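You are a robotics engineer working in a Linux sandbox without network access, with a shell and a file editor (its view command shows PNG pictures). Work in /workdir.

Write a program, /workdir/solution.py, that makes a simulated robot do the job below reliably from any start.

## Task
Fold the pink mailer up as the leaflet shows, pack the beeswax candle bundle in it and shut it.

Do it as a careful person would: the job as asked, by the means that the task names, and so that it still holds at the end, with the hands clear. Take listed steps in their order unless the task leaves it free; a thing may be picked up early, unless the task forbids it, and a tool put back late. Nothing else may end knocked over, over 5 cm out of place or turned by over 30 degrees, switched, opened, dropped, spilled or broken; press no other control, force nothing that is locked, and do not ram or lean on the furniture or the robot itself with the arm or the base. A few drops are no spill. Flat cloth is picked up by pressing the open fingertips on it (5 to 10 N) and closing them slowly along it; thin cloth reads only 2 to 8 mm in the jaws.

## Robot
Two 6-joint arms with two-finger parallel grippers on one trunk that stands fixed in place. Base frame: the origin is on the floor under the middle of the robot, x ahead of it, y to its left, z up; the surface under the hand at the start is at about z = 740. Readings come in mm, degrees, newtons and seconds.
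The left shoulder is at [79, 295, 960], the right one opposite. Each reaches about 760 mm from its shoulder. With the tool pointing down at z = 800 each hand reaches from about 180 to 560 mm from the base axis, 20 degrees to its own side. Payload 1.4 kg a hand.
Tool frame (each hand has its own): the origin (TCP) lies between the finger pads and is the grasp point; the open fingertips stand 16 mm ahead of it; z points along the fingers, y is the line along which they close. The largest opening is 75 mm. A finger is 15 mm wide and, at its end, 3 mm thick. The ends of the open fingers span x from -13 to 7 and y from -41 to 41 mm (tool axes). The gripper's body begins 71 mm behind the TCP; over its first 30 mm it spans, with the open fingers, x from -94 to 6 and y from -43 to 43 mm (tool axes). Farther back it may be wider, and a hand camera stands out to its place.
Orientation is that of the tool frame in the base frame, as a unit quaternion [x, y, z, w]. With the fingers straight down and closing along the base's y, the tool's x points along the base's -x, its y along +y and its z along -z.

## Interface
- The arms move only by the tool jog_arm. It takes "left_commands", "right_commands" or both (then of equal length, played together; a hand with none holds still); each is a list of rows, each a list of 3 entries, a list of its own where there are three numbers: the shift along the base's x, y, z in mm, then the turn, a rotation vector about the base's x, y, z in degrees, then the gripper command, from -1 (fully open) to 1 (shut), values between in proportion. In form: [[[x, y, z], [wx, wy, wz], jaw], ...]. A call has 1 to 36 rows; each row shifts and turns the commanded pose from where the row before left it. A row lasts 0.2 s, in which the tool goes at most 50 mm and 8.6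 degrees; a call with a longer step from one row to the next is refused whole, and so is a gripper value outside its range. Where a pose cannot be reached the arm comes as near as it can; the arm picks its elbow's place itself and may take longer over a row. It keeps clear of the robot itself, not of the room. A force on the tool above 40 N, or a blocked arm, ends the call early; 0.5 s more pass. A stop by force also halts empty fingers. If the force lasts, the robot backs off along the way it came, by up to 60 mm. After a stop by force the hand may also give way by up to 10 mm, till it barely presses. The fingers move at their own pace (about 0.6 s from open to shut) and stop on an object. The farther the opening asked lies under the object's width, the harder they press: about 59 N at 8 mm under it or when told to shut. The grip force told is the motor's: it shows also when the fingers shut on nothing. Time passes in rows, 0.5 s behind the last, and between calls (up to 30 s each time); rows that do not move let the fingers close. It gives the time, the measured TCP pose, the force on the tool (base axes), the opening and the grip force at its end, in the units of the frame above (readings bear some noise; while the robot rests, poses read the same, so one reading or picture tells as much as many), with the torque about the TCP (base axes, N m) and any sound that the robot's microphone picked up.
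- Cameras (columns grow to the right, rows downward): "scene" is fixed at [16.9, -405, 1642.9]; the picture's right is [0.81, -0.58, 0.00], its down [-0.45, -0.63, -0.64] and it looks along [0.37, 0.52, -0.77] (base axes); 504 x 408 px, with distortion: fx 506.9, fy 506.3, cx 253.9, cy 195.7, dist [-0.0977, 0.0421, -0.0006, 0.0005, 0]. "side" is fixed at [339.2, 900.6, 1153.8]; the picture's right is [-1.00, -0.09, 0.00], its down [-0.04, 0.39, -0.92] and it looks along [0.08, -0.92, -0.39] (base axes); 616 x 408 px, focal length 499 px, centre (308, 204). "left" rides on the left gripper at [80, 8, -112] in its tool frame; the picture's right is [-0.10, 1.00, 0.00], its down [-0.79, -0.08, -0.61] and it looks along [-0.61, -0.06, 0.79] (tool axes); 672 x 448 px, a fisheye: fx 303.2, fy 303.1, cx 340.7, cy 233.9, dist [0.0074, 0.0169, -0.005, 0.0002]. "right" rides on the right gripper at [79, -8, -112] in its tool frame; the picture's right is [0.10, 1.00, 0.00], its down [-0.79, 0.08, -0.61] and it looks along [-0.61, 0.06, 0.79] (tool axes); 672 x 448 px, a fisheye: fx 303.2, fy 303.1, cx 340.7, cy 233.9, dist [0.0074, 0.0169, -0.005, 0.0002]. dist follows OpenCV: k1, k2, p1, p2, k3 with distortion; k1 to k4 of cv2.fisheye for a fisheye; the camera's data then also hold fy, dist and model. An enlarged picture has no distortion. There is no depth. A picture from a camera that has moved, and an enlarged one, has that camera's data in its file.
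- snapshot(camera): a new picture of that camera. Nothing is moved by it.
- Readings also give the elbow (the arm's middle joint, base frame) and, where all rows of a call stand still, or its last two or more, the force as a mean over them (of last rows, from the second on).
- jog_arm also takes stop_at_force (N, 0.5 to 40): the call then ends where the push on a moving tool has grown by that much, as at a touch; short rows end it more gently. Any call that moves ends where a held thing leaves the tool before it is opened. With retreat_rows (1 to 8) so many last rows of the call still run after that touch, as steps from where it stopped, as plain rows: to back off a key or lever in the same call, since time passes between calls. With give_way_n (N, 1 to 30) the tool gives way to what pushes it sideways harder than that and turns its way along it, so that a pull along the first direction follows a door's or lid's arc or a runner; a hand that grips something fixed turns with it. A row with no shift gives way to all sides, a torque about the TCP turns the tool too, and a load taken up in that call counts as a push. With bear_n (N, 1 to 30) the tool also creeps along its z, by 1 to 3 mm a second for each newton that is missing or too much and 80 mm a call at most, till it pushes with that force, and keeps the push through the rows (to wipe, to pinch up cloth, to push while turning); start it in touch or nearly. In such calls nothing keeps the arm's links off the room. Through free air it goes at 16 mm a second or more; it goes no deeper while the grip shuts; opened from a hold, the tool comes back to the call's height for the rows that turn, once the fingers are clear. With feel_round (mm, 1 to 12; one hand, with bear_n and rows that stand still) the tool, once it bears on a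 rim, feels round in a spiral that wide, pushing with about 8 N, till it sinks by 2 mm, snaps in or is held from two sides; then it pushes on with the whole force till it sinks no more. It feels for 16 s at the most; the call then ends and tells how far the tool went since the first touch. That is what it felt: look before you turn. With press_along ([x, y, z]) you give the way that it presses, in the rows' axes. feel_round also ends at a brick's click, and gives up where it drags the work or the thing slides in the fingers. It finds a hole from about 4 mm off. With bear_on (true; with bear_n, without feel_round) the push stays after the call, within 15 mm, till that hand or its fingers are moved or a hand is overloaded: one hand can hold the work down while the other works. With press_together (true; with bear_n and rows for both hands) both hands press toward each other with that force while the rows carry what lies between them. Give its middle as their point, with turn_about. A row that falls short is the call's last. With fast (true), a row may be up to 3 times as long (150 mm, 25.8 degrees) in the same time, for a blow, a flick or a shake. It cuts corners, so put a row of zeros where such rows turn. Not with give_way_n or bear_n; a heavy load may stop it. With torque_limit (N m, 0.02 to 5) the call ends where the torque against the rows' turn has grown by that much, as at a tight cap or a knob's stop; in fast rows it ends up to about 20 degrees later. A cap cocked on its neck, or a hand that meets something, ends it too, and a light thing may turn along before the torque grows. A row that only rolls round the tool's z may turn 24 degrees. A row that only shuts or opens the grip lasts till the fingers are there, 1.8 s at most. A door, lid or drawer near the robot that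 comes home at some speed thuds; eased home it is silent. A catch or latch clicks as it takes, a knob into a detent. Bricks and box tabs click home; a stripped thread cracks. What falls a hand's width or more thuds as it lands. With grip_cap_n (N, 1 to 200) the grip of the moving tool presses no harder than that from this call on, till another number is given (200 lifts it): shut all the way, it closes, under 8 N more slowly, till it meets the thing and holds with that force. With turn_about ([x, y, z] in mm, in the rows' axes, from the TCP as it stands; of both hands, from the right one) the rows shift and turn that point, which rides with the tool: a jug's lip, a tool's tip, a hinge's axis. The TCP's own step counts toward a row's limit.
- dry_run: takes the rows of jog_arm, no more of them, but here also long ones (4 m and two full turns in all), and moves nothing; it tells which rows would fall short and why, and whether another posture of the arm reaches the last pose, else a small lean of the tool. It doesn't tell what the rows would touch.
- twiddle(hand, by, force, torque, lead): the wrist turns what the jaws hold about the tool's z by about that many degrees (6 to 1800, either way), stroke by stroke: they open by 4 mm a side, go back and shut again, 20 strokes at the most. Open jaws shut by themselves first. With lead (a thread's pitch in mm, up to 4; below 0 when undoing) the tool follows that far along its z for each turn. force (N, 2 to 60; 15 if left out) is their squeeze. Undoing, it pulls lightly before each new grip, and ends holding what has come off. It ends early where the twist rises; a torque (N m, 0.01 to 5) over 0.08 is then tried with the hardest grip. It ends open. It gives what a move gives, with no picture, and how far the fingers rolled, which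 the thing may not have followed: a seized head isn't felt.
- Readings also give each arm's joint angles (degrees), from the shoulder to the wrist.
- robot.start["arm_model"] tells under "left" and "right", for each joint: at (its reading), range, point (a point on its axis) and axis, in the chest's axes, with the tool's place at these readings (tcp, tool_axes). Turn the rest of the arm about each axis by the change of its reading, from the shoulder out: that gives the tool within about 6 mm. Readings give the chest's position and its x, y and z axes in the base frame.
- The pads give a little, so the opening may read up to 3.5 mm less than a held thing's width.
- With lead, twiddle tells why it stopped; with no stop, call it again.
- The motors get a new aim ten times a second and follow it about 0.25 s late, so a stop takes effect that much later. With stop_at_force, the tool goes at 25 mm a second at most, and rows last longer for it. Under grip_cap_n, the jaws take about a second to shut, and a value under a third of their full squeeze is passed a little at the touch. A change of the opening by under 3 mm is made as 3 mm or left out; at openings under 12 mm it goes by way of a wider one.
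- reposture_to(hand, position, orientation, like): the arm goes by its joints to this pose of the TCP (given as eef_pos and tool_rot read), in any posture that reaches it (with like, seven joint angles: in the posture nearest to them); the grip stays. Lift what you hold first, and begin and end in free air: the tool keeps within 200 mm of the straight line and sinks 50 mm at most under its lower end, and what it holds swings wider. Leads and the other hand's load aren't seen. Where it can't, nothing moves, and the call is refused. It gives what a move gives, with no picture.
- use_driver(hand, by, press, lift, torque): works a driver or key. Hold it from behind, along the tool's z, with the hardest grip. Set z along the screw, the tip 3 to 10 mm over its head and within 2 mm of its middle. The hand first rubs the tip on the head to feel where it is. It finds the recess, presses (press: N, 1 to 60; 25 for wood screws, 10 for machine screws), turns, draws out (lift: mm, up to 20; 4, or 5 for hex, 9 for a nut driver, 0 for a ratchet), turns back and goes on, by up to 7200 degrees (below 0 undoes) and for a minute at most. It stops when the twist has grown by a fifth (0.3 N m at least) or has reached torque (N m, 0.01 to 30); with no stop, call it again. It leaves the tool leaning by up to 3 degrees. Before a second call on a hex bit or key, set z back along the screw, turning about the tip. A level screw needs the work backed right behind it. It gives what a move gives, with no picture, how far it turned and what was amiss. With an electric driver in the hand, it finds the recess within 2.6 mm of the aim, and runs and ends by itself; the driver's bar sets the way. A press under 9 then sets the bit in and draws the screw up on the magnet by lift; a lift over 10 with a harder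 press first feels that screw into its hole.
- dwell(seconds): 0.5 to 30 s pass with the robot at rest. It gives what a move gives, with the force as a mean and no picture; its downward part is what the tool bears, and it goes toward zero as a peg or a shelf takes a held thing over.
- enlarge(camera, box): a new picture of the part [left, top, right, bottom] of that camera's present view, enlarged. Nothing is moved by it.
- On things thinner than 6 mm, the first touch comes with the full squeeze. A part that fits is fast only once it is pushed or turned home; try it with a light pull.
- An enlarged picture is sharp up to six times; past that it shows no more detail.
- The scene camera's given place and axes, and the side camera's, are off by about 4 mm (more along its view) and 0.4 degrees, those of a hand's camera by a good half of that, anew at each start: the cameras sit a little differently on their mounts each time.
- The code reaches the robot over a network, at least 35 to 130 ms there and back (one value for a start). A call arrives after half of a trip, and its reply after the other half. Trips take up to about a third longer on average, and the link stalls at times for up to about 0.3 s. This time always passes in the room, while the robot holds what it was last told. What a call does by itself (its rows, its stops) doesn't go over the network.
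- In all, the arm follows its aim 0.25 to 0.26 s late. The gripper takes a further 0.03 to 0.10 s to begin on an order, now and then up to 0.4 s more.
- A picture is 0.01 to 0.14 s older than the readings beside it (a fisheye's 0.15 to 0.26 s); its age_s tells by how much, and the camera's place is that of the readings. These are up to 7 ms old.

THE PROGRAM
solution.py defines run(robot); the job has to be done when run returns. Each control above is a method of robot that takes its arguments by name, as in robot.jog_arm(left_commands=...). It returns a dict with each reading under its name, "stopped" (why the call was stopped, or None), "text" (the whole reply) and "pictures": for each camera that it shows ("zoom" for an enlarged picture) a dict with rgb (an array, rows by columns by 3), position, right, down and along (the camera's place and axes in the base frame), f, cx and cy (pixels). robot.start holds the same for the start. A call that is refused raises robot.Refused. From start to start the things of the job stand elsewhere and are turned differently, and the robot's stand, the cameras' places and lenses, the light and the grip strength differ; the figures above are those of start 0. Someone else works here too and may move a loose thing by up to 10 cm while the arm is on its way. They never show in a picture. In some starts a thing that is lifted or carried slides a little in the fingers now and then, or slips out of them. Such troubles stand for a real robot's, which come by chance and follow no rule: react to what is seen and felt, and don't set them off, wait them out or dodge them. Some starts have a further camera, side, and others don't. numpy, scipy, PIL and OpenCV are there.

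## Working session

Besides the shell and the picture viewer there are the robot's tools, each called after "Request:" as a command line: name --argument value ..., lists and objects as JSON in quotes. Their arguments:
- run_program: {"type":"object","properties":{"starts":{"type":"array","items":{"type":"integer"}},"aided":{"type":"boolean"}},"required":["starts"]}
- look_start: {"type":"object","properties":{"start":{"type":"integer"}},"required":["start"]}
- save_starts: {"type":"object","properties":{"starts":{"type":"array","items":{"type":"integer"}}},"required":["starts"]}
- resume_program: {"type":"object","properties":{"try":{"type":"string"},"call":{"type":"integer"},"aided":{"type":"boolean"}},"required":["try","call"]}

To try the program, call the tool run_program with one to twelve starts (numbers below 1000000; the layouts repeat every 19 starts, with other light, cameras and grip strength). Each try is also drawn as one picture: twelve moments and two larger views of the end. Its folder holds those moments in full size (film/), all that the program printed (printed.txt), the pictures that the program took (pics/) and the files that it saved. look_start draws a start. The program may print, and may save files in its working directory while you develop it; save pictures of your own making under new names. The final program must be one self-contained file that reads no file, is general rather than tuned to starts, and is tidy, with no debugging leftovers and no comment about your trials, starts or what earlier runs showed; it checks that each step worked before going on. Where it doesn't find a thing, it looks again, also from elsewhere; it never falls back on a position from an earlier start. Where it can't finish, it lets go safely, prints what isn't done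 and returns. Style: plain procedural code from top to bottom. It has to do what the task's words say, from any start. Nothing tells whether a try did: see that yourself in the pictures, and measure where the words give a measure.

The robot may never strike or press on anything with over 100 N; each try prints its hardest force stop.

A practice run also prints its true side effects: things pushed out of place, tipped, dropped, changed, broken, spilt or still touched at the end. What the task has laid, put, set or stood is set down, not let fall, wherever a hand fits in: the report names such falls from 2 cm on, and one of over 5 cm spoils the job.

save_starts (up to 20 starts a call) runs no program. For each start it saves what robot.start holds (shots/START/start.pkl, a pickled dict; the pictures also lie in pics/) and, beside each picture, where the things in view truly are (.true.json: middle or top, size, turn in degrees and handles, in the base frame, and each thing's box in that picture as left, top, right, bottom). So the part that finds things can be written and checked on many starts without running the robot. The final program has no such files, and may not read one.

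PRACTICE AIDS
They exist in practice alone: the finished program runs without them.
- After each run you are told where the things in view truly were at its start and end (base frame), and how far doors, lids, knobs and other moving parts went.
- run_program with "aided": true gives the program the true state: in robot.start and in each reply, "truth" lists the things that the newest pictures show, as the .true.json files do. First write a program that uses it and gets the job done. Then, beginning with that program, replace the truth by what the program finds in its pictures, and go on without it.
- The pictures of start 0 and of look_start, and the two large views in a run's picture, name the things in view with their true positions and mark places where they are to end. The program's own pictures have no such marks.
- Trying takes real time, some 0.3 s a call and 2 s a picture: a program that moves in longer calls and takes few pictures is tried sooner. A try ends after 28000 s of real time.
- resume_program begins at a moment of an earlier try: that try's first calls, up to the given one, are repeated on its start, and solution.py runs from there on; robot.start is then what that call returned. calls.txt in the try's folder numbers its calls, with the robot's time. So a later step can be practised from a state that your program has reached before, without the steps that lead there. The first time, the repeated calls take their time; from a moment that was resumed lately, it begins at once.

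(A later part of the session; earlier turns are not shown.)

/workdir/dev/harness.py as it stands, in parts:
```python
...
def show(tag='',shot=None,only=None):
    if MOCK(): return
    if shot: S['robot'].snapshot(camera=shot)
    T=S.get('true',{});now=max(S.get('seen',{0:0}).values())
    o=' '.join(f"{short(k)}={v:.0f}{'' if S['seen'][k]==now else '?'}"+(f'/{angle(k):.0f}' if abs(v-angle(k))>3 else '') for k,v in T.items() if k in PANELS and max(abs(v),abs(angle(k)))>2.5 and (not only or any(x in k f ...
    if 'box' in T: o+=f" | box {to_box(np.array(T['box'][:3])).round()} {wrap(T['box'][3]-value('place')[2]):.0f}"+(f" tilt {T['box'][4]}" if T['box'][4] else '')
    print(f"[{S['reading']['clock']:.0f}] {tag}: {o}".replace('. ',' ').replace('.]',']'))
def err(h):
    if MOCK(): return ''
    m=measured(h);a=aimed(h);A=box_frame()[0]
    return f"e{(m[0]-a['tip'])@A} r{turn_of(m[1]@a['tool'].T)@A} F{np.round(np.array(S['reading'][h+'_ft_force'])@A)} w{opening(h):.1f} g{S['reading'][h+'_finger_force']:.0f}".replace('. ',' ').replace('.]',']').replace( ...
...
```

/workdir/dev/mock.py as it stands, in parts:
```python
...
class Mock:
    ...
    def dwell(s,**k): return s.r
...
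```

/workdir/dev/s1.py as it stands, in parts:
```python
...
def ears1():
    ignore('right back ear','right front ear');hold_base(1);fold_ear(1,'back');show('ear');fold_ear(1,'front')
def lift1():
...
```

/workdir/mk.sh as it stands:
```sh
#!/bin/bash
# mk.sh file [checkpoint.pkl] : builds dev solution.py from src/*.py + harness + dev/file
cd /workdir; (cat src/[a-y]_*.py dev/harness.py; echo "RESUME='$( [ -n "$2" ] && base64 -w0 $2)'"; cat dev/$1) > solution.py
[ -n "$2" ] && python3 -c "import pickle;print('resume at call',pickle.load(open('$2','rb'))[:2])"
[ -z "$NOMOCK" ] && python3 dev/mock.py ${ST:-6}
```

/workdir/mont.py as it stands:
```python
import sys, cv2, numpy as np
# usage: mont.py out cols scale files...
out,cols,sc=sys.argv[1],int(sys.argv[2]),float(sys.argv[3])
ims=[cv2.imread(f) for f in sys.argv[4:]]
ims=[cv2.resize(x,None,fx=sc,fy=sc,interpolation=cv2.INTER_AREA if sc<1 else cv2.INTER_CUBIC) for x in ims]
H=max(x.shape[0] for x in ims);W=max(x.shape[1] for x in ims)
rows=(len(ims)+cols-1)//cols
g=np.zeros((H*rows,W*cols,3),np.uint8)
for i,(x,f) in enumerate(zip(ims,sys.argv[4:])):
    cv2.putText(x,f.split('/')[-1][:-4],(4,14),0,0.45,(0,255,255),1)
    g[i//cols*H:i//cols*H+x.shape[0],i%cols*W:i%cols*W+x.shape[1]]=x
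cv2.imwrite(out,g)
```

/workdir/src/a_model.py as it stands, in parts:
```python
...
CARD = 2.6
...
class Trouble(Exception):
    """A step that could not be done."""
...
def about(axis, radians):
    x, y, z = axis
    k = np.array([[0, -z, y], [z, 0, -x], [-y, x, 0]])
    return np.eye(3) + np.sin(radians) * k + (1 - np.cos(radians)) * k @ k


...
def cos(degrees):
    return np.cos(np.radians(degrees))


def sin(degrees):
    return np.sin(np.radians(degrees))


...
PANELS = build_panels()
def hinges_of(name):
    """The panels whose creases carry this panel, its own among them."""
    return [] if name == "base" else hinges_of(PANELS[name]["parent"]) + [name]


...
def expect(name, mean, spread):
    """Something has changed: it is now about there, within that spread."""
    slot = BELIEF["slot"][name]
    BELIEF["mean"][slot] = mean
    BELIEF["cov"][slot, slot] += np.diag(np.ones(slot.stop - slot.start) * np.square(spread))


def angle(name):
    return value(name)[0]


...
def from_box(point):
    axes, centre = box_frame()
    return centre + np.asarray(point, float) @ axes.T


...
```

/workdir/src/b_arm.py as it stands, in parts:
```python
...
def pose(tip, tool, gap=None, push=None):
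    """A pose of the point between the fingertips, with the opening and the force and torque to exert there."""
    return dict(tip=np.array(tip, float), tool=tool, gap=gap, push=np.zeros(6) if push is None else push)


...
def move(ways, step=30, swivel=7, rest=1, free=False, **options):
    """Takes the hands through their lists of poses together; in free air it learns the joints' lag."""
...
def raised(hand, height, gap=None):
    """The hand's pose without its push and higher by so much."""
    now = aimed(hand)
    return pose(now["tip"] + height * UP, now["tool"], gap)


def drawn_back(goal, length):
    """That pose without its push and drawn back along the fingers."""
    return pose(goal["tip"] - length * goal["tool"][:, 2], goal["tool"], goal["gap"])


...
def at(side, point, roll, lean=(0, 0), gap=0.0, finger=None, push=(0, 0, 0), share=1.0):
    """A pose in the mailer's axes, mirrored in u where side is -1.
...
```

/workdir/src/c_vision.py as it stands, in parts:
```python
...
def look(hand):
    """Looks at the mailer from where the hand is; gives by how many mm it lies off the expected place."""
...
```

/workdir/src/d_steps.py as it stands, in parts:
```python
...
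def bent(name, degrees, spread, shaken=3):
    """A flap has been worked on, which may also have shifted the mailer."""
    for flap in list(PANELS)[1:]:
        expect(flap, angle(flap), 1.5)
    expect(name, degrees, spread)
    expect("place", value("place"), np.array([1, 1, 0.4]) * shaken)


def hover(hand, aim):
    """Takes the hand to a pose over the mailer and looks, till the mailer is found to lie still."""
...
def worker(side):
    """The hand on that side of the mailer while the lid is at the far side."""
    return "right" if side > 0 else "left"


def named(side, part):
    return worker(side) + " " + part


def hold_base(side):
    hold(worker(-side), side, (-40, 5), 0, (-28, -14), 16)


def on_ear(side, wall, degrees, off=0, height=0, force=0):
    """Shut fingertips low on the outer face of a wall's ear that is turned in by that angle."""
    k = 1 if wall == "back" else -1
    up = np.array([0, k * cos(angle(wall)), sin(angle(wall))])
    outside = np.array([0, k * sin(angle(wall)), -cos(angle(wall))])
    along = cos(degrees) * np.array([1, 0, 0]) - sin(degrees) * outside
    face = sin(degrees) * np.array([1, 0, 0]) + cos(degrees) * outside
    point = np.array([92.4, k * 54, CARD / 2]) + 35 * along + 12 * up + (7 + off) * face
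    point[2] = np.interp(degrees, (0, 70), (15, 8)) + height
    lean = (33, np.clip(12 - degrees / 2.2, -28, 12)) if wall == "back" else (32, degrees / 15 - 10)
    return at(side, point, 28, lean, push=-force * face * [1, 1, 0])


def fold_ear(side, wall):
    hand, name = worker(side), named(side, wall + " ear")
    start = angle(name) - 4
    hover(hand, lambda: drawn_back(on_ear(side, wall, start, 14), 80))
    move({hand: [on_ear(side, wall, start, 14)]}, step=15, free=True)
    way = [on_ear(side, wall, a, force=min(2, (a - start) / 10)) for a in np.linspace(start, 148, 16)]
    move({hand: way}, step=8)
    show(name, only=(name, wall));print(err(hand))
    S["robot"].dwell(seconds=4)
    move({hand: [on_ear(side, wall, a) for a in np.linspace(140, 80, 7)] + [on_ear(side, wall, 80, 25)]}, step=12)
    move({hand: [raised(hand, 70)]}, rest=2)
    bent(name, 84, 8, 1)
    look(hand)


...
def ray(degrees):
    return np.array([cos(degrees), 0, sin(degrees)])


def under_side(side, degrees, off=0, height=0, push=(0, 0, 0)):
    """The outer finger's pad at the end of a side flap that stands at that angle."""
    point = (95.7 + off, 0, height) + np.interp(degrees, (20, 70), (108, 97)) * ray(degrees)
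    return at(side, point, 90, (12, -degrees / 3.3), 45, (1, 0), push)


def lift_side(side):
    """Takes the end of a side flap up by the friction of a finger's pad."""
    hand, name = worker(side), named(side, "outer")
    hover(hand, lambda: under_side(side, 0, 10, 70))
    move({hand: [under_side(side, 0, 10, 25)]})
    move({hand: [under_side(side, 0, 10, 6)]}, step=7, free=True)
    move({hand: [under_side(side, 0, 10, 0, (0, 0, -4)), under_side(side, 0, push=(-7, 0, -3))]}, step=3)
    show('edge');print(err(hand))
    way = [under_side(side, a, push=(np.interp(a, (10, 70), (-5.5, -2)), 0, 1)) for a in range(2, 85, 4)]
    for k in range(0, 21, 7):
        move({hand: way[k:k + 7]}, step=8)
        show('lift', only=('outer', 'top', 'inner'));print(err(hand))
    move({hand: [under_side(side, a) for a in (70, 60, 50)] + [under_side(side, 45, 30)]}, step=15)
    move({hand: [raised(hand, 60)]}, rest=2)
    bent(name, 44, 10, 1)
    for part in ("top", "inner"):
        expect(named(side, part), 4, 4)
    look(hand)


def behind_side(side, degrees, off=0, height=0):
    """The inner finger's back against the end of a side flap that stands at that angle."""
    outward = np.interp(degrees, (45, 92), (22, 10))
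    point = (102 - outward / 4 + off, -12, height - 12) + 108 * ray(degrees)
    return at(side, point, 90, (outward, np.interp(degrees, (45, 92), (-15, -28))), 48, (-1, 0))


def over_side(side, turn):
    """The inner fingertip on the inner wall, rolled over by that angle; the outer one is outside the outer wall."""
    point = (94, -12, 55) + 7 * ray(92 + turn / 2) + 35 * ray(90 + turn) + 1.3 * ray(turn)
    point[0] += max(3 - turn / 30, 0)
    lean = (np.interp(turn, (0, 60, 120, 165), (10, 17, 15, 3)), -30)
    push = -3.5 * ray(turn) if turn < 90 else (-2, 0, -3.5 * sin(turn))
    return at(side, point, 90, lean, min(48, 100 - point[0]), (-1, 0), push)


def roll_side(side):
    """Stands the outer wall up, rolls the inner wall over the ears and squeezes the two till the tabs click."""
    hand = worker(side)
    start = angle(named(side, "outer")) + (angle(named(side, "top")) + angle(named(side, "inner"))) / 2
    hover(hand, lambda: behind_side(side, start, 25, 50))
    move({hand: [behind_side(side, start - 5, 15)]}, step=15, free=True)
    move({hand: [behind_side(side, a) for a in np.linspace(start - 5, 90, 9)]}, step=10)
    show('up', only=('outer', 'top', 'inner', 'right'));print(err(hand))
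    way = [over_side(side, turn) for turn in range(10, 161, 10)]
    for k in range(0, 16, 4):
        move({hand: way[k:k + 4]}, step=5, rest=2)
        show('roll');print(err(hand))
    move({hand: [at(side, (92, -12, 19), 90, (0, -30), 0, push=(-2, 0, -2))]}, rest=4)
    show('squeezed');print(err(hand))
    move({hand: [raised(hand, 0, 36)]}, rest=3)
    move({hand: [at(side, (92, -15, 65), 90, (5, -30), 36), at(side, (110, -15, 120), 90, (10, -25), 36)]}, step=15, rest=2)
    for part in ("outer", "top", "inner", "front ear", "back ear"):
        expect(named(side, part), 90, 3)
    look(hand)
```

View /workdir/m.png

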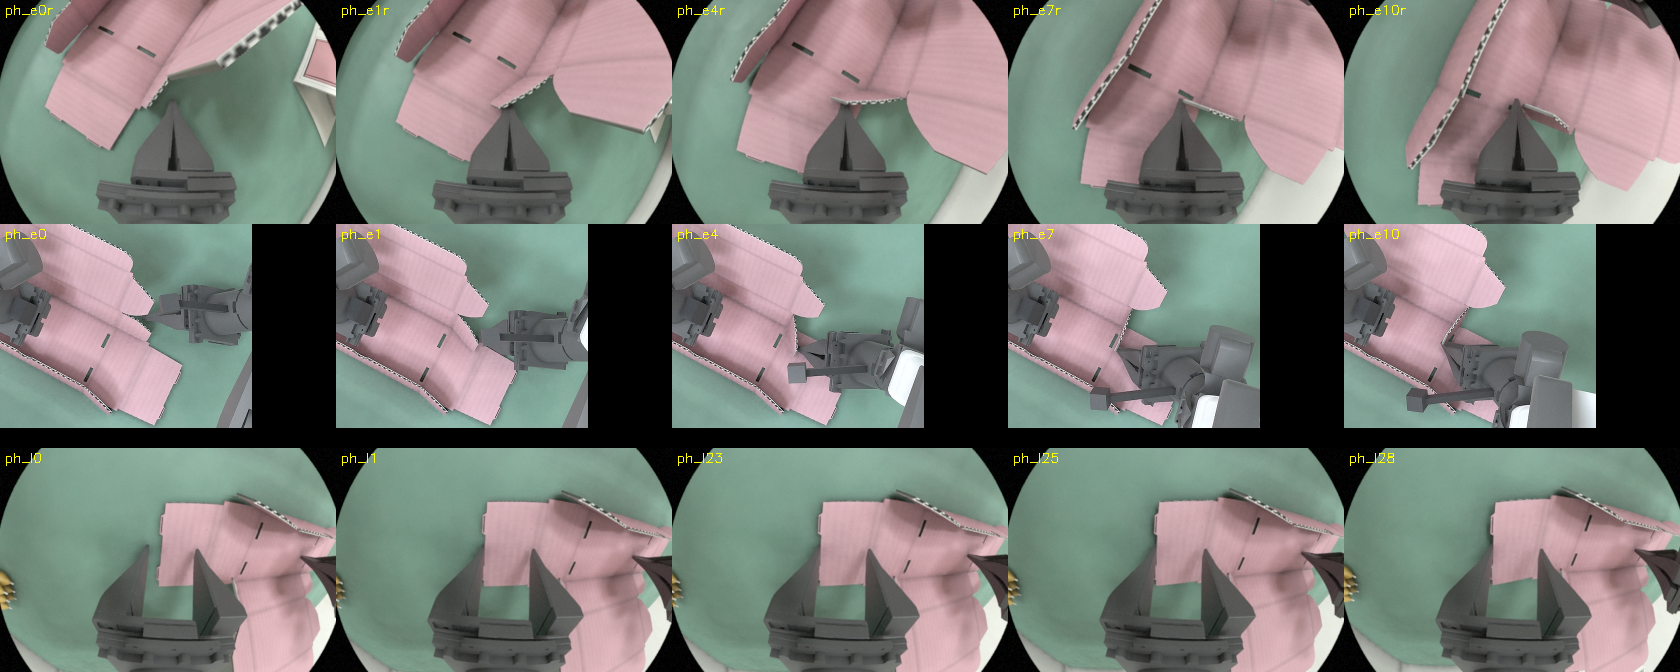

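```bash
cd /workdir; python3 - <<'E'
p='src/d_steps.py';s=open(p).read()
s=s.replace('''    point = np.array([92.4, k * 54, CARD / 2]) + 35 * along + 12 * up + (7 + off) * face
    point[2] = np.interp(degrees, (0, 70), (15, 8)) + height
''','''    point = np.array([92.4, k * 54, CARD / 2]) + 32 * along + 14 * up + (7 + off) * face
''').replace("def on_ear(side, wall, degrees, off=0, height=0, force=0):","def on_ear(side, wall, degrees, off=0, force=0):")
s=s.replace("force=min(2, (a - start) / 10)) for a in np.linspace(start, 148, 16)]","force=min(1.5, (a - start) / 20)) for a in np.linspace(start, 148, 16)]")
s=s.replace('''    way = [under_side(side, a, push=(np.interp(a, (10, 70), (-5.5, -2)), 0, 1)) for a in range(2, 85, 4)]
    for k in range(0, 21, 7):
        move({hand: way[k:k + 7]}, step=8)
''','''    way = [under_side(side, a, push=(np.interp(a, (10, 70), (-7, -2)), 0, 0)) for a in range(2, 85, 4)]
    for k in range(0, 21, 3):
        move({hand: way[k:k + 3]}, step=2 if k<3 else 4 if k < 6 else 8)
''')
s=s.replace('''    start = angle(named(side, "outer")) + (angle''','''    if angle(named(side, "outer")) < 25: raise Trouble('not up')
    start = angle(named(side, "outer")) + (angle''')
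open(p,'w').write(s)
E
./mk.sh s1.py runs/065_start6/ck_to_b.pkl
```

```text
resume at call (185, 'to_b')
mock ok 449
ears1: r joint 7 J4[211 64 133]; r table 7 [122 80 10]
roll1: r right front ear 0 tip[ 92 -12 19]@[98 -7 37]; hands 36 [376 47 742][360 -85 759]
```

Request:
resume_program --try "065_start6" --call 185 --aided true

```text
start 6: the program ran to its end; ended at 461 s after 48 calls; force stops 0; side effects: mailer is still touched; picture: runs/068_start6/film.png
truly, at the start (base frame, mm): pink mailer middle [323.0, 268.0, 741.0], turned -90.0 degrees; beeswax candle bundle middle [485.0, -208.0, 757.0], turned -54.0 degrees; pink mailer inside top [327.0, 268.0, 743.0], turned -90.0 degrees; pink mailer front wall middle [244.0, 267.0, 741.0], turned to 0.0 degrees (shut 90.0, open 0.0); pink mailer left front ear middle [244.0, 383.0, 741.0], turned to -0.0 degrees (shut 90.0, open 0.0); pink mailer left outer wall middle [322.0, 389.0, 741.0], turned to -0.0 degrees (shut 90.0, open 0.0); pink mailer back wall middle [403.0, 268.0, 741.0], turned to -0.0 degrees (shut 90.0, open 0.0); pink mailer right front ear middle [246.0, 151.0, 741.0], turned to -0.0 degrees (shut 90.0, open 0.0); pink mailer left wall top middle [322.0, 418.0, 741.0], turned to 0.0 degrees (shut 90.0, open 0.0); pink mailer right outer wall middle [324.0, 146.0, 741.0], turned to -0.0 degrees (shut 90.0, open 0.0); pink mailer left back ear middle [400.0, 384.0, 741.0], turned to 0.0 degrees (shut 90.0, open 0.0); pink mailer left inner wall middle [322.0, 446.0, 741.0], turned to 0.0 degrees (shut 90.0, open 0.0); pink mailer right wall top middle [324.0, 117.0, 741.0], turned to 0.0 degrees (shut 90.0, open 0.0); pink mailer right back ear middle [402.0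, 152.0, 741.0], turned to 0.0 degrees (shut 90.0, open 0.0); pink mailer right inner wall middle [324.0, 89.0, 741.0], turned to 0.0 degrees (shut 90.0, open 0.0); pink mailer lid middle [481.0, 269.0, 741.0], turned to -0.0 degrees (shut 90.0, open 0.0)
truly, at the end (base frame, mm): pink mailer middle [377.0, 1.0, 741.0], turned -89.0 degrees; beeswax candle bundle middle [398.0, -467.0, 757.0], turned 63.0 degrees; pink mailer inside top [381.0, 1.0, 743.0], turned -89.0 degrees; pink mailer left outer wall middle [375.0, 123.0, 742.0], turned to 0.1 degrees (shut 90.0, open 0.0); pink mailer right inner wall middle [378.0, -110.0, 805.0], turned to 1.5 degrees (shut 90.0, open 0.0); pink mailer back wall middle [443.0, 2.0, 764.0], turned to 61.5 degrees (shut 90.0, open 0.0); pink mailer front wall middle [314.0, 0.0, 765.0], turned to 70.7 degrees (shut 90.0, open 0.0); pink mailer left back ear middle [441.0, 118.0, 763.0], turned to -0.8 degrees (shut 90.0, open 0.0); pink mailer left front ear middle [309.0, 116.0, 763.0], turned to -10.5 degrees (shut 90.0, open 0.0); pink mailer right wall top middle [379.0, -127.0, 782.0], turned to 77.7 degrees (shut 90.0, open 0.0); pink mailer left wall top middle [375.0, 151.0, 742.0], turned to 0.2 degrees (shut 90.0, open 0.0); pink mailer right front ear middle [338.0, -90.0, 772.0], turned to 95.9 degrees (shut 90.0, open 0.0); pink mailer right outer wall middle [378.0, -112.0, 761.0], turned to 48.1 degrees (shut 90.0, open 0.0); pink mailer right back ear middle [423.0, -89.0, 774.0], turned to 95.1 degrees (shut 90.0, open 0.0); pink mailer left inner wall middle [374.0, 180.0, 742.0], turned to 0.1 degrees (shut 90.0, open 0.0); pink mailer right lid wing middle [478.0, -100.0, 836.0], turned to 14.4 degrees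 (shut 90.0, open 0.0)
truly, parts that move: pink mailer front wall turns from 90 (shut) to 0 (open) degrees: 0 at the start, 0 to 87.8 on the way, 70.7 at the end; pink mailer left front ear turns from 90 (shut) to 0 (open) degrees: -0 at the start, -12.9 to -0 on the way, -10.5 at the end; pink mailer left outer wall turns from 90 (shut) to 0 (open) degrees: -0 at the start, -0 to 0.1 on the way, 0.1 at the end; pink mailer back wall turns from 90 (shut) to 0 (open) degrees: -0 at the start, -0 to 77.9 on the way, 61.5 at the end; pink mailer right front ear turns from 90 (shut) to 0 (open) degrees: -0 at the start, -12.9 to 168.1 on the way, 95.9 at the end; pink mailer left wall top turns from 90 (shut) to 0 (open) degrees: 0 at the start, 0 to 0.2 on the way, 0.2 at the end; pink mailer right outer wall turns from 90 (shut) to 0 (open) degrees: -0 at the start, -0 to 110.4 on the way, 48.1 at the end; pink mailer left back ear turns from 90 (shut) to 0 (open) degrees: 0 at the start, -0.8 to 0 on the way, -0.8 at the end
hold e[-3.3 -2.1 -0.5] r[-0.3 1.1 0.6] F[-4 -4 24] w0.0 g44
[385] right back ear: ba=71/78 rbe=149/-0 | box [4 3 1] 0
e[-1  3.4 1.8] r[ 0.6 0.3 -0.2] F[ 2 -5 2] w0.0 g46
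[394] ear: fr=88 lfe=-13 ba=71 rfe=-13 rbe=87 rw=14 tu=4? | box [3 2 1] 0
[403] right front ear: fr=80/87 lfe=-13 rfe=152/-13 | box [3 3 1] 0
e[-0.5 -5.1 0.7] r[-0.9 0.2 0.3] F[ 2 -3 2] w0.0 g46
[412] end: fr=80 lfe=-13 ba=71 rfe=88 rbe=87 rw=14 tu=4? | box [3 3 1] 0
== ears1 call 206
[421] edge: fr=80 lfe=-13 ba=71 rfe=88 rbe=87 rw=14? tu=4? | box [3 4 1] -0
e[-4.1 0.3 -0 ] r[0.2 0.7 0.1] F[ 8 -6 5] w45.4 g3
[424] lift: ro=5/1 rt=7/0 ri=7/0 | box [3 4 1] -0
e[-5.8 1  2.8] r[ 0.2 1.5 -0.1] F[ 6 5 -1] w45.4 g3
[426] lift: ro=13/1 rt=14/0 ri=13/0 | box [3 4 1] -0
e[-8.5 1  5.2] r[-0.2 2.3 0.1] F[ 4 5 -1] w45.1 g2
[427] lift: ro=27/1 rt=16/0 ri=14/0 | box [3 4 1] -0
e[-10.6  1.7  7.3] r[0.4 2.7 0.4] F[ 2 5 -0] w45.1 g1
[428] lift: ro=42/1 rt=14/0 ri=11/0 | box [3 4 1] -0
e[-11.2  2  6.4] r[0.2 3 0.6] F[1 4 0] w45.1 g1
[430] lift: ro=55/1 rt=12/0 ri=9/0 | box [3 4 1] -0
e[-10.1  2.6  6.5] r[0.5 2.6 0.5] F[-0 5 -0] w45.1 g0
[431] lift: ro=66/1 rt=10/0 ri=8/0 | box [3 4 1] -0
e[-5.8 2.8 5.2] r[0.8 1.5 0.2] F[-1 5 -1] w45.1 g0
[433] lift: ro=79/1 rt=10/0 ri=7/0 | box [3 4 1] -0
e[-6.9 2  5 ] r[0.7 1.6 0.7] F[-1 5 0] w44.9 g0
[437] end: fr=80 lfe=-13 ba=71 rfe=88? ro=37? rt=3 rbe=87 rw=14 tu=4? | box [2 3 1] 0
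== lift1 call 221
[445] up: rfe=88 ro=84/38 rt=7/4 rbe=87 ri=4 rw=14 | box [2 3 1] 0
e[1.2 1.2 1.6] r[ 0.5 -0.1 0.1] F[ 2 -2 -2] w47.8 g0
[448] roll: fr=80 lfe=-13 ba=71 rfe=106/88 ro=93/38 rt=29/4 rbe=98/87 ri=13/2 rw=14 tu=4? | box [2 3 1] 0
e[-10  -1  2.8] r[0.1 2.4 0.9] F[ 1 -1 4] w28.8 g0
[451] roll: fr=80 lfe=-13 ba=71 rfe=92/88 ro=90/38 rt=61/4 rbe=100/87 ri=13/2 rw=14 tu=4? | box [2 3 1] 0
e[-5.9 -2.3 2.6] r[0 1.4 0.7] F[ 1 -1 8] w44.9 g0
[454] roll: fr=70/80 lfe=-13 ba=70 rfe=151/88 ro=105/38 rt=64/4 rbe=150/87 rw=14 tu=4? | box [2 3 1] 0
e[-19.3 -0.8 24.5] r[1.2 3.8 1.8] F[ 5 -9 25] w44.4 g0
[456] roll: fr=63/80 lfe=-11 ba=62/71 rfe=155/88 ro=110/38 rt=82/4 rbe=154/87 rw=14 tu=4? | box [2 3 1] 0
e[-25.8  3.2 30.7] r[1.7 4.7 2.3] F[ 6 -13 23] w25.9 g0
[457] squeezed: fr=62/80 lfe=-10 ba=61/71 rfe=168/88 ro=110/38 rt=106/4 rbe=168/87 ri=6/2 rw=14 tu=4? | box [2 4 1] 0
e[-34.7 11.3 16.9] r[2.5 7.2 1.6] F[ 1 -4 6] w0.0 g46
[461] end: fr=71 lfe=-10 ba=62 rfe=96 ro=48 rt=78 rbe=95 rw=14 tu=4? | box [2 4 1] 0
== roll1 call 233
```

```bash
cd /workdir/runs/068_start6; ls film pics | tail -32 | tr '\n' ' '; python3 ../../mont.py /workdir/m.png 3 0.8 $(ls pics/*right.png | tail -3) $(ls film/*.png | tail -3)
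```

```text
00_362s.png 01_362s.png 02_381s.png 03_381s.png 04_403s.png 05_403s.png 06_426s.png 07_426s.png 08_448s.png 09_448s.png 10_461s.png 11_461s.png  pics: 230_left.json 230_left.png 235_right.json 235_right.png 242_right.json 242_right.png 244_right.json 244_right.png 251_right.json 251_right.png 253_right.json 253_right.png 267_right.json 267_right.png 269_right.json 269_right.png 280_right.json 280_right.png 
```

View /workdir/m.png

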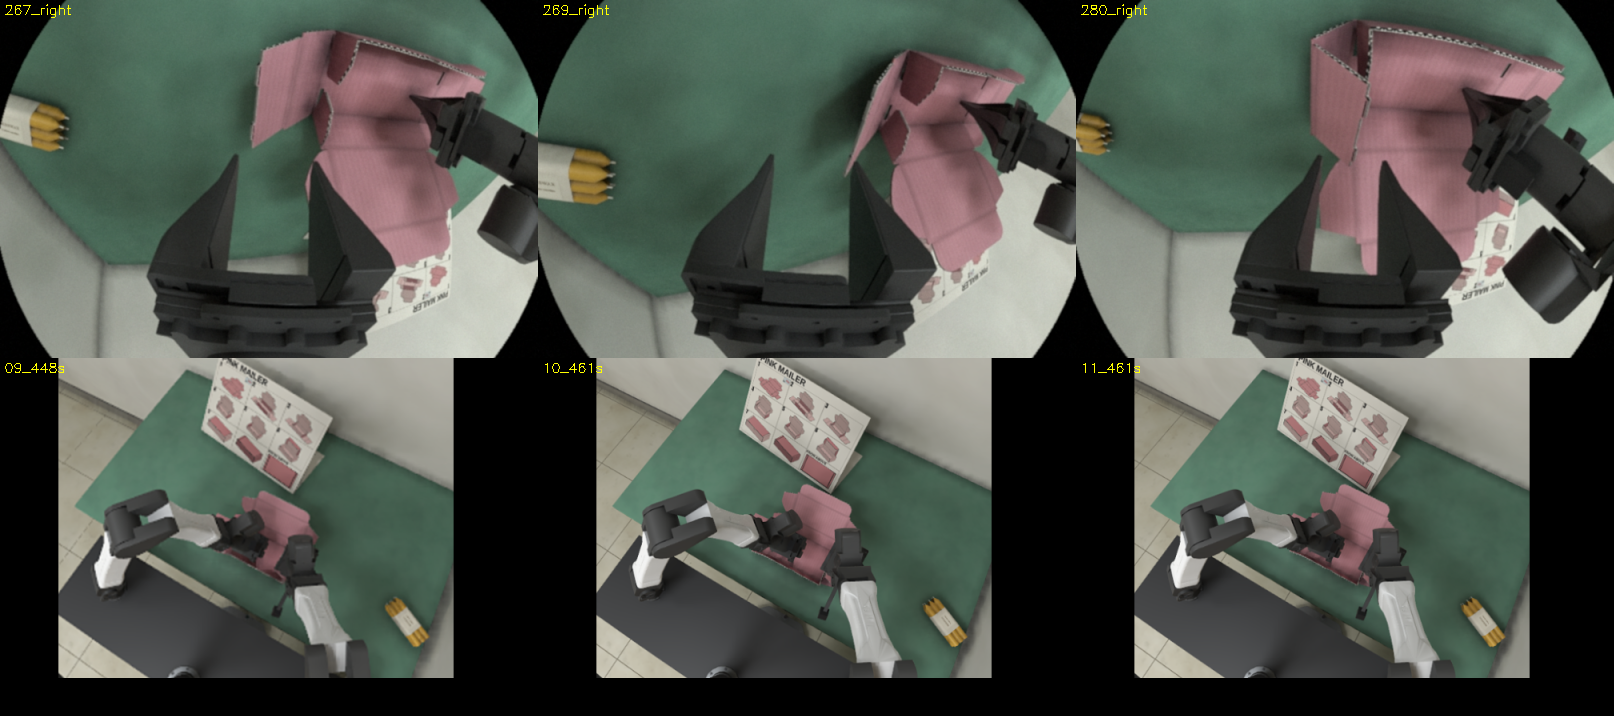

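```bash
cd /workdir
python3 - <<'E'
p='src/d_steps.py';s=open(p).read()
a=s.index('def behind_side');
s=s[:a]+'''def behind_side(side, degrees, off=0, height=0):
    """The inner finger's back against the end of a side flap that stands at that angle."""
    outward = np.interp(degrees, (45, 92), (22, 10))
    point = (102 - outward / 4 + off, -12, height - 12) + 108 * ray(degrees)
    return at(side, point, 90, (outward, np.interp(degrees, (45, 92), (-15, -28))), 60, (-1, 0))


def over_side(side, turn):
    """The inner fingertip on the inner wall, rolled over by that angle; the outer one is outside the outer wall."""
    point = (96, -12, 55) + 7 * ray(92 + turn / 2) + 37 * ray(90 + turn) + 1.3 * ray(turn)
    point[0] += max(3 - turn / 30, 0)
    lean = (np.interp(turn, (0, 60, 100, 165), (10, 22, 20, 3)), -30)
    gap = np.interp(turn, (80, 100), (60, (97 - point[0]) / cos(lean[0])))
    push = (np.interp(turn, (20, 60, 80, 100), (-2.5, 0, 0, -4)), 0, -3.5 * sin(turn))
    return at(side, point, 90, lean, gap, (-1, 0), push)


def square_wall(side, wall):
    """Pushes a wall upright by its end."""
    k, hand = (1 if wall == "back" else -1), worker(side)

    def behind(degrees, off=0):
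        point = (84, k * (61 + off + 40 * cos(degrees)), 40 * sin(degrees))
        return at(side, point, 28, (33, 10 if wall == "back" else -10))

    start = angle(wall)
    hover(hand, lambda: pose(drawn_back(behind(start, 22), 40)["tip"] + from_box((side * 45, 0, 20)) - from_box((0, 0, 0)), behind(start)["tool"], 0))
    move({hand: [behind(start, 22)]}, step=15, free=True)
    move({hand: [behind(96)]}, step=6, rest=2)
    show('squared', only=(wall, 'lid'));print(err(hand))
    move({hand: [behind(start, 22), pose(drawn_back(behind(start, 22), 40)["tip"] + from_box((side * 45, 0, 20)) - from_box((0, 0, 0)), behind(start)["tool"], 0)]}, step=12, rest=2)
    bent(wall, 86, 4, 1)
    look(hand)


def roll_side(side):
    """Stands the outer wall up, rolls the inner wall over the ears and squeezes the two till the tabs click."""
    hand = worker(side)
    if angle(named(side, "outer")) < 25: raise Trouble('not up')
    start = angle(named(side, "outer")) + (angle(named(side, "top")) + angle(named(side, "inner"))) / 2
    hover(hand, lambda: behind_side(side, start, 25, 50))
    move({hand: [behind_side(side, start - 5, 15)]}, step=15, free=True)
    move({hand: [behind_side(side, a) for a in np.linspace(start - 5, 90, 9)]}, step=10)
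    show('up', only=('outer', 'top', 'inner', 'right'));print(err(hand))
    way = [over_side(side, turn) for turn in range(10, 161, 10)]
    for k in range(0, 16, 2):
        move({hand: way[k:k + 2]}, step=5, rest=2)
        show(k*10+20, only=('front','back','outer', 'top', 'inner'));print(err(hand))
    move({hand: [at(side, (92, -12, 19), 90, (0, -30), 0, push=(-2, 0, -2))]}, rest=4)
    show('squeezed');print(err(hand))
    move({hand: [raised(hand, 0, 36)]}, rest=3)
    move({hand: [at(side, (92, -15, 65), 90, (5, -30), 36), at(side, (110, -15, 120), 90, (10, -25), 36)]}, step=15, rest=2)
    for part in ("outer", "top", "inner", "front ear", "back ear"):
        expect(named(side, part), 90, 3)
    look(hand)
'''
s=s.replace('''    for k in range(0, 21, 3):
        move({hand: way[k:k + 3]}, step=2 if k<3 else 4 if k < 6 else 8)
        show('lift', only=('outer', 'top', 'inner'));print(err(hand))
''','''    move({hand: way[:3]}, step=2, rest=0)
    move({hand: way[3:6]}, step=4, rest=0)
    move({hand: way[6:]}, step=8)
    show('lift', only=('outer', 'top', 'inner'))
''').replace("    show('edge');print(err(hand))\n","")
open(p,'w').write(s)
p='dev/s1.py';s=open(p).read()
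s=s.replace("hold_base(1);fold_ear(1,'back');show('ear');fold_ear(1,'front')","hold_base(1);fold_ear(1,'back');square_wall(1,'back');fold_ear(1,'front');square_wall(1,'front')")
open(p,'w').write(s)
p='dev/harness.py';s=open(p).read()
s=s.replace("""    if 'box' in T: o+=""","""    if 'box' in T and not only: o+=""")
open(p,'w').write(s)
E
./mk.sh s1.py runs/065_start6/ck_to_b.pkl
```

```text
resume at call (185, 'to_b')
mock ok 468
ears1: r joint 7 J4[211 64 133]; r right wing 0 tip[84 74 39]@[116 66 85]; r lid 0 tip[84 63 40]@[84 67 54]; r tuck 0 tip[84 92 39]@[ 74 93 188]; r table 7 [122 80 10]; r back 0 tip[84 69 40]@[92 65 50]; r front 0 tip[ 84 -62 40]@[ 93 -57 50]
lift1: r right wing 6 tip[156 -0 69]@[130 55 142]; r tuck 4 tip[107 -1 96]@[ 79 60 194]
roll1: r right front ear 0 tip[ 86 -12 21]@[98 -6 38]; hands 36 [376 47 742][360 -85 759]
```

```bash
cd /workdir; python3 - <<'E'
p='src/d_steps.py';s=open(p).read()
a=s.index('def square_wall');b=s.index('def roll_side')
s=s[:a]+'''def folded(side, name, point, folds):
    """Where a point of a panel lies with these folds; both points are mirrored in u where side is -1."""
    point = np.array(point) * [side, 1, 1]
    for hinge in hinges_of(name)[::-1]:
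        panel = PANELS[hinge]
        fold = about(panel["axis"], np.radians(folds.get(hinge, angle(hinge))))
        point = panel["crease"] + fold @ (point - panel["crease"])
    return point * [side, 1, 1]


def behind_wall(side, wall, degrees, off=0):
    """Shut fingertips behind the end of the front wall, or behind the wing that the back wall carries."""
    if wall == "front":
        return at(side, folded(side, wall, (86, -94, -5 - off), {wall: degrees}), 28, (33, -14))
    return at(side, folded(side, named(side, "wing"), (108, 160, -5 - off), {wall: degrees}), 28, (33, 12))


def square_wall(side, wall):
    """Pushes a wall upright again."""
    hand, start = worker(side), angle(wall)
    hover(hand, lambda: drawn_back(behind_wall(side, wall, start, 16), 50))
    move({hand: [behind_wall(side, wall, start, 16)]}, step=15, free=True)
    move({hand: [behind_wall(side, wall, start), behind_wall(side, wall, 95, -2)]}, step=6, rest=2)
    show('squared', only=(wall, 'lid','wing'));print(err(hand))
    move({hand: [behind_wall(side, wall, 80, 16), drawn_back(behind_wall(side, wall, 80, 16), 50)]}, step=12, rest=2)
    bent(wall, 86, 4, 1)
    look(hand)


'''+s[b:]
open(p,'w').write(s)
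E
./mk.sh s1.py runs/065_start6/ck_to_b.pkl
```

```text
resume at call (185, 'to_b')
mock ok 467
ears1: r joint 4 J4[140 103 142]; r right wing 0 tip[109 78 105]@[114 73 118]; r table 7 [122 80 10]; r front 0 tip[ 86 -55 42]@[ 94 -57 51]
lift1: r right wing 6 tip[156 -0 69]@[130 55 142]; r tuck 4 tip[107 -1 96]@[ 79 60 194]
roll1: r right front ear 0 tip[ 86 -12 21]@[98 -6 38]; hands 36 [376 47 742][360 -85 759]
```

Request:
resume_program --try "065_start6" --call 185 --aided true

```text
start 6: the program ran to its end; ended at 394 s after 13 calls; force stops 0; side effects: mailer is still touched; picture: runs/069_start6/film.png
truly, at the start (base frame, mm): pink mailer middle [323.0, 268.0, 741.0], turned -90.0 degrees; beeswax candle bundle middle [485.0, -208.0, 757.0], turned -54.0 degrees; pink mailer inside top [327.0, 268.0, 743.0], turned -90.0 degrees; pink mailer front wall middle [244.0, 267.0, 741.0], turned to 0.0 degrees (shut 90.0, open 0.0); pink mailer left front ear middle [244.0, 383.0, 741.0], turned to -0.0 degrees (shut 90.0, open 0.0); pink mailer left outer wall middle [322.0, 389.0, 741.0], turned to -0.0 degrees (shut 90.0, open 0.0); pink mailer back wall middle [403.0, 268.0, 741.0], turned to -0.0 degrees (shut 90.0, open 0.0); pink mailer right front ear middle [246.0, 151.0, 741.0], turned to -0.0 degrees (shut 90.0, open 0.0); pink mailer left wall top middle [322.0, 418.0, 741.0], turned to 0.0 degrees (shut 90.0, open 0.0); pink mailer right outer wall middle [324.0, 146.0, 741.0], turned to -0.0 degrees (shut 90.0, open 0.0); pink mailer left back ear middle [400.0, 384.0, 741.0], turned to 0.0 degrees (shut 90.0, open 0.0); pink mailer left inner wall middle [322.0, 446.0, 741.0], turned to 0.0 degrees (shut 90.0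, open 0.0); pink mailer right wall top middle [324.0, 117.0, 741.0], turned to 0.0 degrees (shut 90.0, open 0.0); pink mailer right back ear middle [402.0, 152.0, 741.0], turned to 0.0 degrees (shut 90.0, open 0.0); pink mailer right inner wall middle [324.0, 89.0, 741.0], turned to 0.0 degrees (shut 90.0, open 0.0); pink mailer lid middle [481.0, 269.0, 741.0], turned to -0.0 degrees (shut 90.0, open 0.0)
truly, at the end (base frame, mm): pink mailer middle [375.0, 2.0, 741.0], turned -89.0 degrees; beeswax candle bundle middle [398.0, -467.0, 757.0], turned 63.0 degrees; pink mailer inside top [379.0, 2.0, 743.0], turned -89.0 degrees; pink mailer right lid wing middle [460.0, -99.0, 842.0], turned to 14.3 degrees (shut 90.0, open 0.0); pink mailer left outer wall middle [373.0, 123.0, 742.0], turned to 0.1 degrees (shut 90.0, open 0.0); pink mailer back wall middle [438.0, 3.0, 766.0], turned to 70.8 degrees (shut 90.0, open 0.0); pink mailer front wall middle [320.0, 1.0, 767.0], turned to 87.7 degrees (shut 90.0, open 0.0); pink mailer left back ear middle [436.0, 118.0, 764.0], turned to -0.8 degrees (shut 90.0, open 0.0); pink mailer right back ear middle [416.0, -92.0, 772.0], turned to 86.3 degrees (shut 90.0, open 0.0); pink mailer left front ear middle [313.0, 116.0, 765.0], turned to -12.9 degrees (shut 90.0, open 0.0); pink mailer left wall top middle [373.0, 152.0, 742.0], turned to 0.2 degrees (shut 90.0, open 0.0); pink mailer right wall top middle [378.0, -149.0, 742.0], turned to -0.0 degrees (shut 90.0, open 0.0); pink mailer right outer wall middle [377.0, -120.0, 742.0], turned to 0.8 degrees (shut 90.0, open 0.0); pink mailer right inner wall middle [378.0, -177.0, 743.0], turned to -0.0 degrees (shut 90.0, open 0.0); pink mailer right front ear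 middle [317.0, -115.0, 765.0], turned to -12.9 degrees (shut 90.0, open 0.0); pink mailer lid middle [462.0, 3.0, 839.0], turned to 0.9 degrees (shut 90.0, open 0.0)
truly, parts that move: pink mailer front wall turns from 90 (shut) to 0 (open) degrees: 0 at the start, 0 to 87.8 on the way, 87.7 at the end; pink mailer left front ear turns from 90 (shut) to 0 (open) degrees: -0 at the start, -12.9 to -0 on the way, -12.9 at the end; pink mailer left outer wall turns from 90 (shut) to 0 (open) degrees: -0 at the start, -0 to 0.1 on the way, 0.1 at the end; pink mailer back wall turns from 90 (shut) to 0 (open) degrees: -0 at the start, -0 to 77.9 on the way, 70.8 at the end; pink mailer right front ear turns from 90 (shut) to 0 (open) degrees: -0 at the start, -12.9 to -0 on the way, -12.9 at the end; pink mailer left wall top turns from 90 (shut) to 0 (open) degrees: 0 at the start, 0 to 0.2 on the way, 0.2 at the end; pink mailer right outer wall turns from 90 (shut) to 0 (open) degrees: -0 at the start, -0 to 0.9 on the way, 0.8 at the end; pink mailer left back ear turns from 90 (shut) to 0 (open) degrees: 0 at the start, -0.8 to 0 on the way, -0.8 at the end
hold e[-3.7 -1.6 -0.4] r[-0.4 0.9 0.4] F[-4 -4 24] w0.0 g44
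[385] right back ear: ba=71/78 rbe=148/0
e[-1.7 3.5 3 ] r[ 0.6 0.6 -0.2] F[ 2 -4 3] w0.0 g46
TROUBLE the right hand cannot reach [ 486. -134.  878.]
[394] end: fr=88 lfe=-13 ba=71 rfe=-13 rbe=86 rw=14 tu=4? | box [3 2 1] 1
```

```bash
cd /workdir; sed -i 's/(108, 160, -5 - off), {wall: degrees}), 28, (33, 12))/(110, 150, -7 - off), {wall: degrees}), 28, (35, 0))/' src/d_steps.py; ./mk.sh s1.py runs/065_start6/ck_to_b.pkl
```

```text
resume at call (185, 'to_b')
mock ok 467
ears1: r joint 7 J4[211 64 133]; r right wing 0 tip[111 77 95]@[116 69 106]; r table 7 [122 80 10]; r front 0 tip[ 86 -55 42]@[ 94 -57 51]
lift1: r right wing 6 tip[156 -0 69]@[130 55 142]; r tuck 4 tip[107 -1 96]@[ 79 60 194]
roll1: r right front ear 0 tip[ 86 -12 21]@[98 -6 38]; hands 36 [376 47 742][360 -85 759]
```

Request:
resume_program --try "065_start6" --call 185 --aided true

```text
start 6: the program ran to its end; ended at 475 s after 56 calls; force stops 0; side effects: mailer is still touched; mailer right side is still touched; mailer right inner is still touched; picture: runs/070_start6/film.png
truly, at the start (base frame, mm): pink mailer middle [323.0, 268.0, 741.0], turned -90.0 degrees; beeswax candle bundle middle [485.0, -208.0, 757.0], turned -54.0 degrees; pink mailer inside top [327.0, 268.0, 743.0], turned -90.0 degrees; pink mailer front wall middle [244.0, 267.0, 741.0], turned to 0.0 degrees (shut 90.0, open 0.0); pink mailer left front ear middle [244.0, 383.0, 741.0], turned to -0.0 degrees (shut 90.0, open 0.0); pink mailer left outer wall middle [322.0, 389.0, 741.0], turned to -0.0 degrees (shut 90.0, open 0.0); pink mailer back wall middle [403.0, 268.0, 741.0], turned to -0.0 degrees (shut 90.0, open 0.0); pink mailer right front ear middle [246.0, 151.0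, 741.0], turned to -0.0 degrees (shut 90.0, open 0.0); pink mailer left wall top middle [322.0, 418.0, 741.0], turned to 0.0 degrees (shut 90.0, open 0.0); pink mailer right outer wall middle [324.0, 146.0, 741.0], turned to -0.0 degrees (shut 90.0, open 0.0); pink mailer left back ear middle [400.0, 384.0, 741.0], turned to 0.0 degrees (shut 90.0, open 0.0); pink mailer left inner wall middle [322.0, 446.0, 741.0], turned to 0.0 degrees (shut 90.0, open 0.0); pink mailer right wall top middle [324.0, 117.0, 741.0], turned to 0.0 degrees (shut 90.0, open 0.0); pink mailer right back ear middle [402.0, 152.0, 741.0], turned to 0.0 degrees (shut 90.0, open 0.0); pink mailer right inner wall middle [324.0, 89.0, 741.0], turned to 0.0 degrees (shut 90.0, open 0.0); pink mailer lid middle [481.0, 269.0, 741.0], turned to -0.0 degrees (shut 90.0, open 0.0)
truly, at the end (base frame, mm): pink mailer middle [377.0, 1.0, 741.0], turned -89.0 degrees; beeswax candle bundle middle [398.0, -467.0, 757.0], turned 63.0 degrees; pink mailer inside top [381.0, 1.0, 743.0], turned -89.0 degrees; pink mailer right wall top middle [378.0, -91.0, 792.0], turned to 93.7 degrees (shut 90.0, open 0.0); pink mailer right inner wall middle [377.0, -78.0, 769.0], turned to 63.5 degrees (shut 90.0, open 0.0); pink mailer right front ear middle [346.0, -92.0, 767.0], turned to 89.8 degrees (shut 90.0, open 0.0); pink mailer right outer wall middle [378.0, -95.0, 767.0], turned to 90.4 degrees (shut 90.0, open 0.0); pink mailer right back ear middle [410.0, -91.0, 768.0], turned to 89.8 degrees (shut 90.0, open 0.0); pink mailer back wall middle [433.0, 2.0, 767.0], turned to 84.8 degrees (shut 90.0, open 0.0); pink mailer left outer wall middle [375.0, 122.0, 742.0], turned to 0.1 degrees (shut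 90.0, open 0.0); pink mailer front wall middle [322.0, 0.0, 767.0], turned to 87.9 degrees (shut 90.0, open 0.0); pink mailer left back ear middle [432.0, 117.0, 766.0], turned to -0.8 degrees (shut 90.0, open 0.0); pink mailer left front ear middle [315.0, 116.0, 765.0], turned to -12.8 degrees (shut 90.0, open 0.0); pink mailer right lid wing middle [433.0, -100.0, 846.0], turned to 24.4 degrees (shut 90.0, open 0.0); pink mailer left wall top middle [375.0, 151.0, 742.0], turned to 0.2 degrees (shut 90.0, open 0.0); pink mailer lid middle [439.0, 2.0, 845.0], turned to 0.8 degrees (shut 90.0, open 0.0)
truly, parts that move: pink mailer front wall turns from 90 (shut) to 0 (open) degrees: 0 at the start, 0 to 90.8 on the way, 87.9 at the end; pink mailer left front ear turns from 90 (shut) to 0 (open) degrees: -0 at the start, -12.9 to -0 on the way, -12.8 at the end; pink mailer left outer wall turns from 90 (shut) to 0 (open) degrees: -0 at the start, -0 to 0.1 on the way, 0.1 at the end; pink mailer back wall turns from 90 (shut) to 0 (open) degrees: -0 at the start, -0 to 89.7 on the way, 84.8 at the end; pink mailer right front ear turns from 90 (shut) to 0 (open) degrees: -0 at the start, -12.9 to 152.9 on the way, 89.8 at the end; pink mailer left wall top turns from 90 (shut) to 0 (open) degrees: 0 at the start, 0 to 0.2 on the way, 0.2 at the end; pink mailer right outer wall turns from 90 (shut) to 0 (open) degrees: -0 at the start, -0 to 90.5 on the way, 90.4 at the end; pink mailer left back ear turns from 90 (shut) to 0 (open) degrees: 0 at the start, -0.8 to 0 on the way, -0.8 at the end
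hold e[-3.4 -2 -0.4] r[-0.4 1  0.5] F[-4 -4 23] w0.0 g44
[385] right back ear: ba=71/78 rbe=148/0
e[-1.1 3.8 3.3] r[ 0.7 0.5 -0.4] F[ 2 -5 3] w0.0 g45
[402] squared: ba=90/71 rbe=87 rw=27/15
e[0.9 3.2 0.7] r[ 0.4 -0 -0 ] F[ 1 6 -1] w0.0 g46
[414] right front ear: fr=82/87 lfe=-13 rfe=152/-13
e[-1.9 -3.2 1.6] r[-0.4 0.4 0.5] F[ 1 -2 3] w0.0 g46
[429] squared: fr=91/81 lfe=-13 rfe=89 rw=24?
e[-1 -4.4 0.2] r[-0.3 0.3 0.6] F[-1 -5 2] w0.0 g46
[431] end: fr=88 lfe=-13 ba=81 rfe=89 rbe=87? rw=24? tu=4? | box [3 2 1] 0
== ears1 call 218
[448] lift: ro=75/1 rt=17/0 ri=8/0
[452] end: fr=88 lfe=-13 ba=81 rfe=89? ro=35? rt=8 rbe=87 rw=24 tu=4? | box [3 1 1] 0
== lift1 call 229
[461] up: rfe=89 ro=81/35 rt=13/9 rbe=87 ri=5/2 rw=24
e[ 2.1 -0.2 0.2] r[ 0.4 -0.3 0.1] F[ 3 -1 -2] w59.8 g0
[463] 20: fr=88 lfe=-13 ba=81 rfe=90 ro=90/35 rt=15/9 rbe=90/86 ri=6/2
e[-3.3 -2.1 -0.7] r[-0.3 0.5 0.1] F[2 1 2] w59.8 g0
[464] 40: fr=88 lfe=-13 ba=81 rfe=90 ro=90/35 rt=27/9 rbe=90/86 ri=13/2
e[-1.6 -2.8 -1.5] r[-0.4 -0.1 0.2] F[1 1 5] w59.8 g0
[466] 60: fr=88 lfe=-13 ba=81 rfe=90 ro=90/35 rt=48/9 rbe=90/86 ri=13/2
e[ 0.2 -1.4 -2.1] r[ 0 -0.3 -0.3] F[0 0 4] w60.0 g0
[468] 80: fr=88 lfe=-13 ba=81 rfe=90 ro=90/35 rt=64/9 rbe=90/86 ri=14/2
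e[ 2.5 -2.6 -2.4] r[-0.2 -0.2 -0.5] F[ 2 -3 4] w60.0 g0
[470] 100: fr=88 lfe=-13 ba=82 rfe=90 ro=90/35 rt=74/9 rbe=90/86 ri=23/2
e[-2.4 -2.1 0.4] r[-0.1 0.3 0.3] F[ 6 -3 6] w46.1 g1
[472] 120: fr=88 lfe=-13 ba=84 rfe=90 ro=90/35 rt=86/9 rbe=90/86 ri=26/2
e[-2.4 -0.9 3.1] r[0.1 0.6 0.2] F[ 7 -3 6] w40.8 g2
[474] 140: fr=88 lfe=-13 ba=84/81 rfe=90 ro=90/35 rt=91/9 rbe=90/86 ri=43/2
e[-2.8 1.6 4.8] r[0.6 0.1 0.2] F[ 7 -3 6] w31.9 g4
  !! 475.4 ['stopped in row 3 (right hand): the held thing left the tool; the commanded pose is now the measured one']
TROUBLE a move was stopped: stopped in row 3 (right hand): the held thing left the tool; the commanded pose is now the measured one
[475] end: fr=88 lfe=-13 ba=85/81 rfe=90 ro=90/35 rt=94/9 rbe=90/86 ri=64/2 rw=24 tu=4? | box [3 2 1] 0
```

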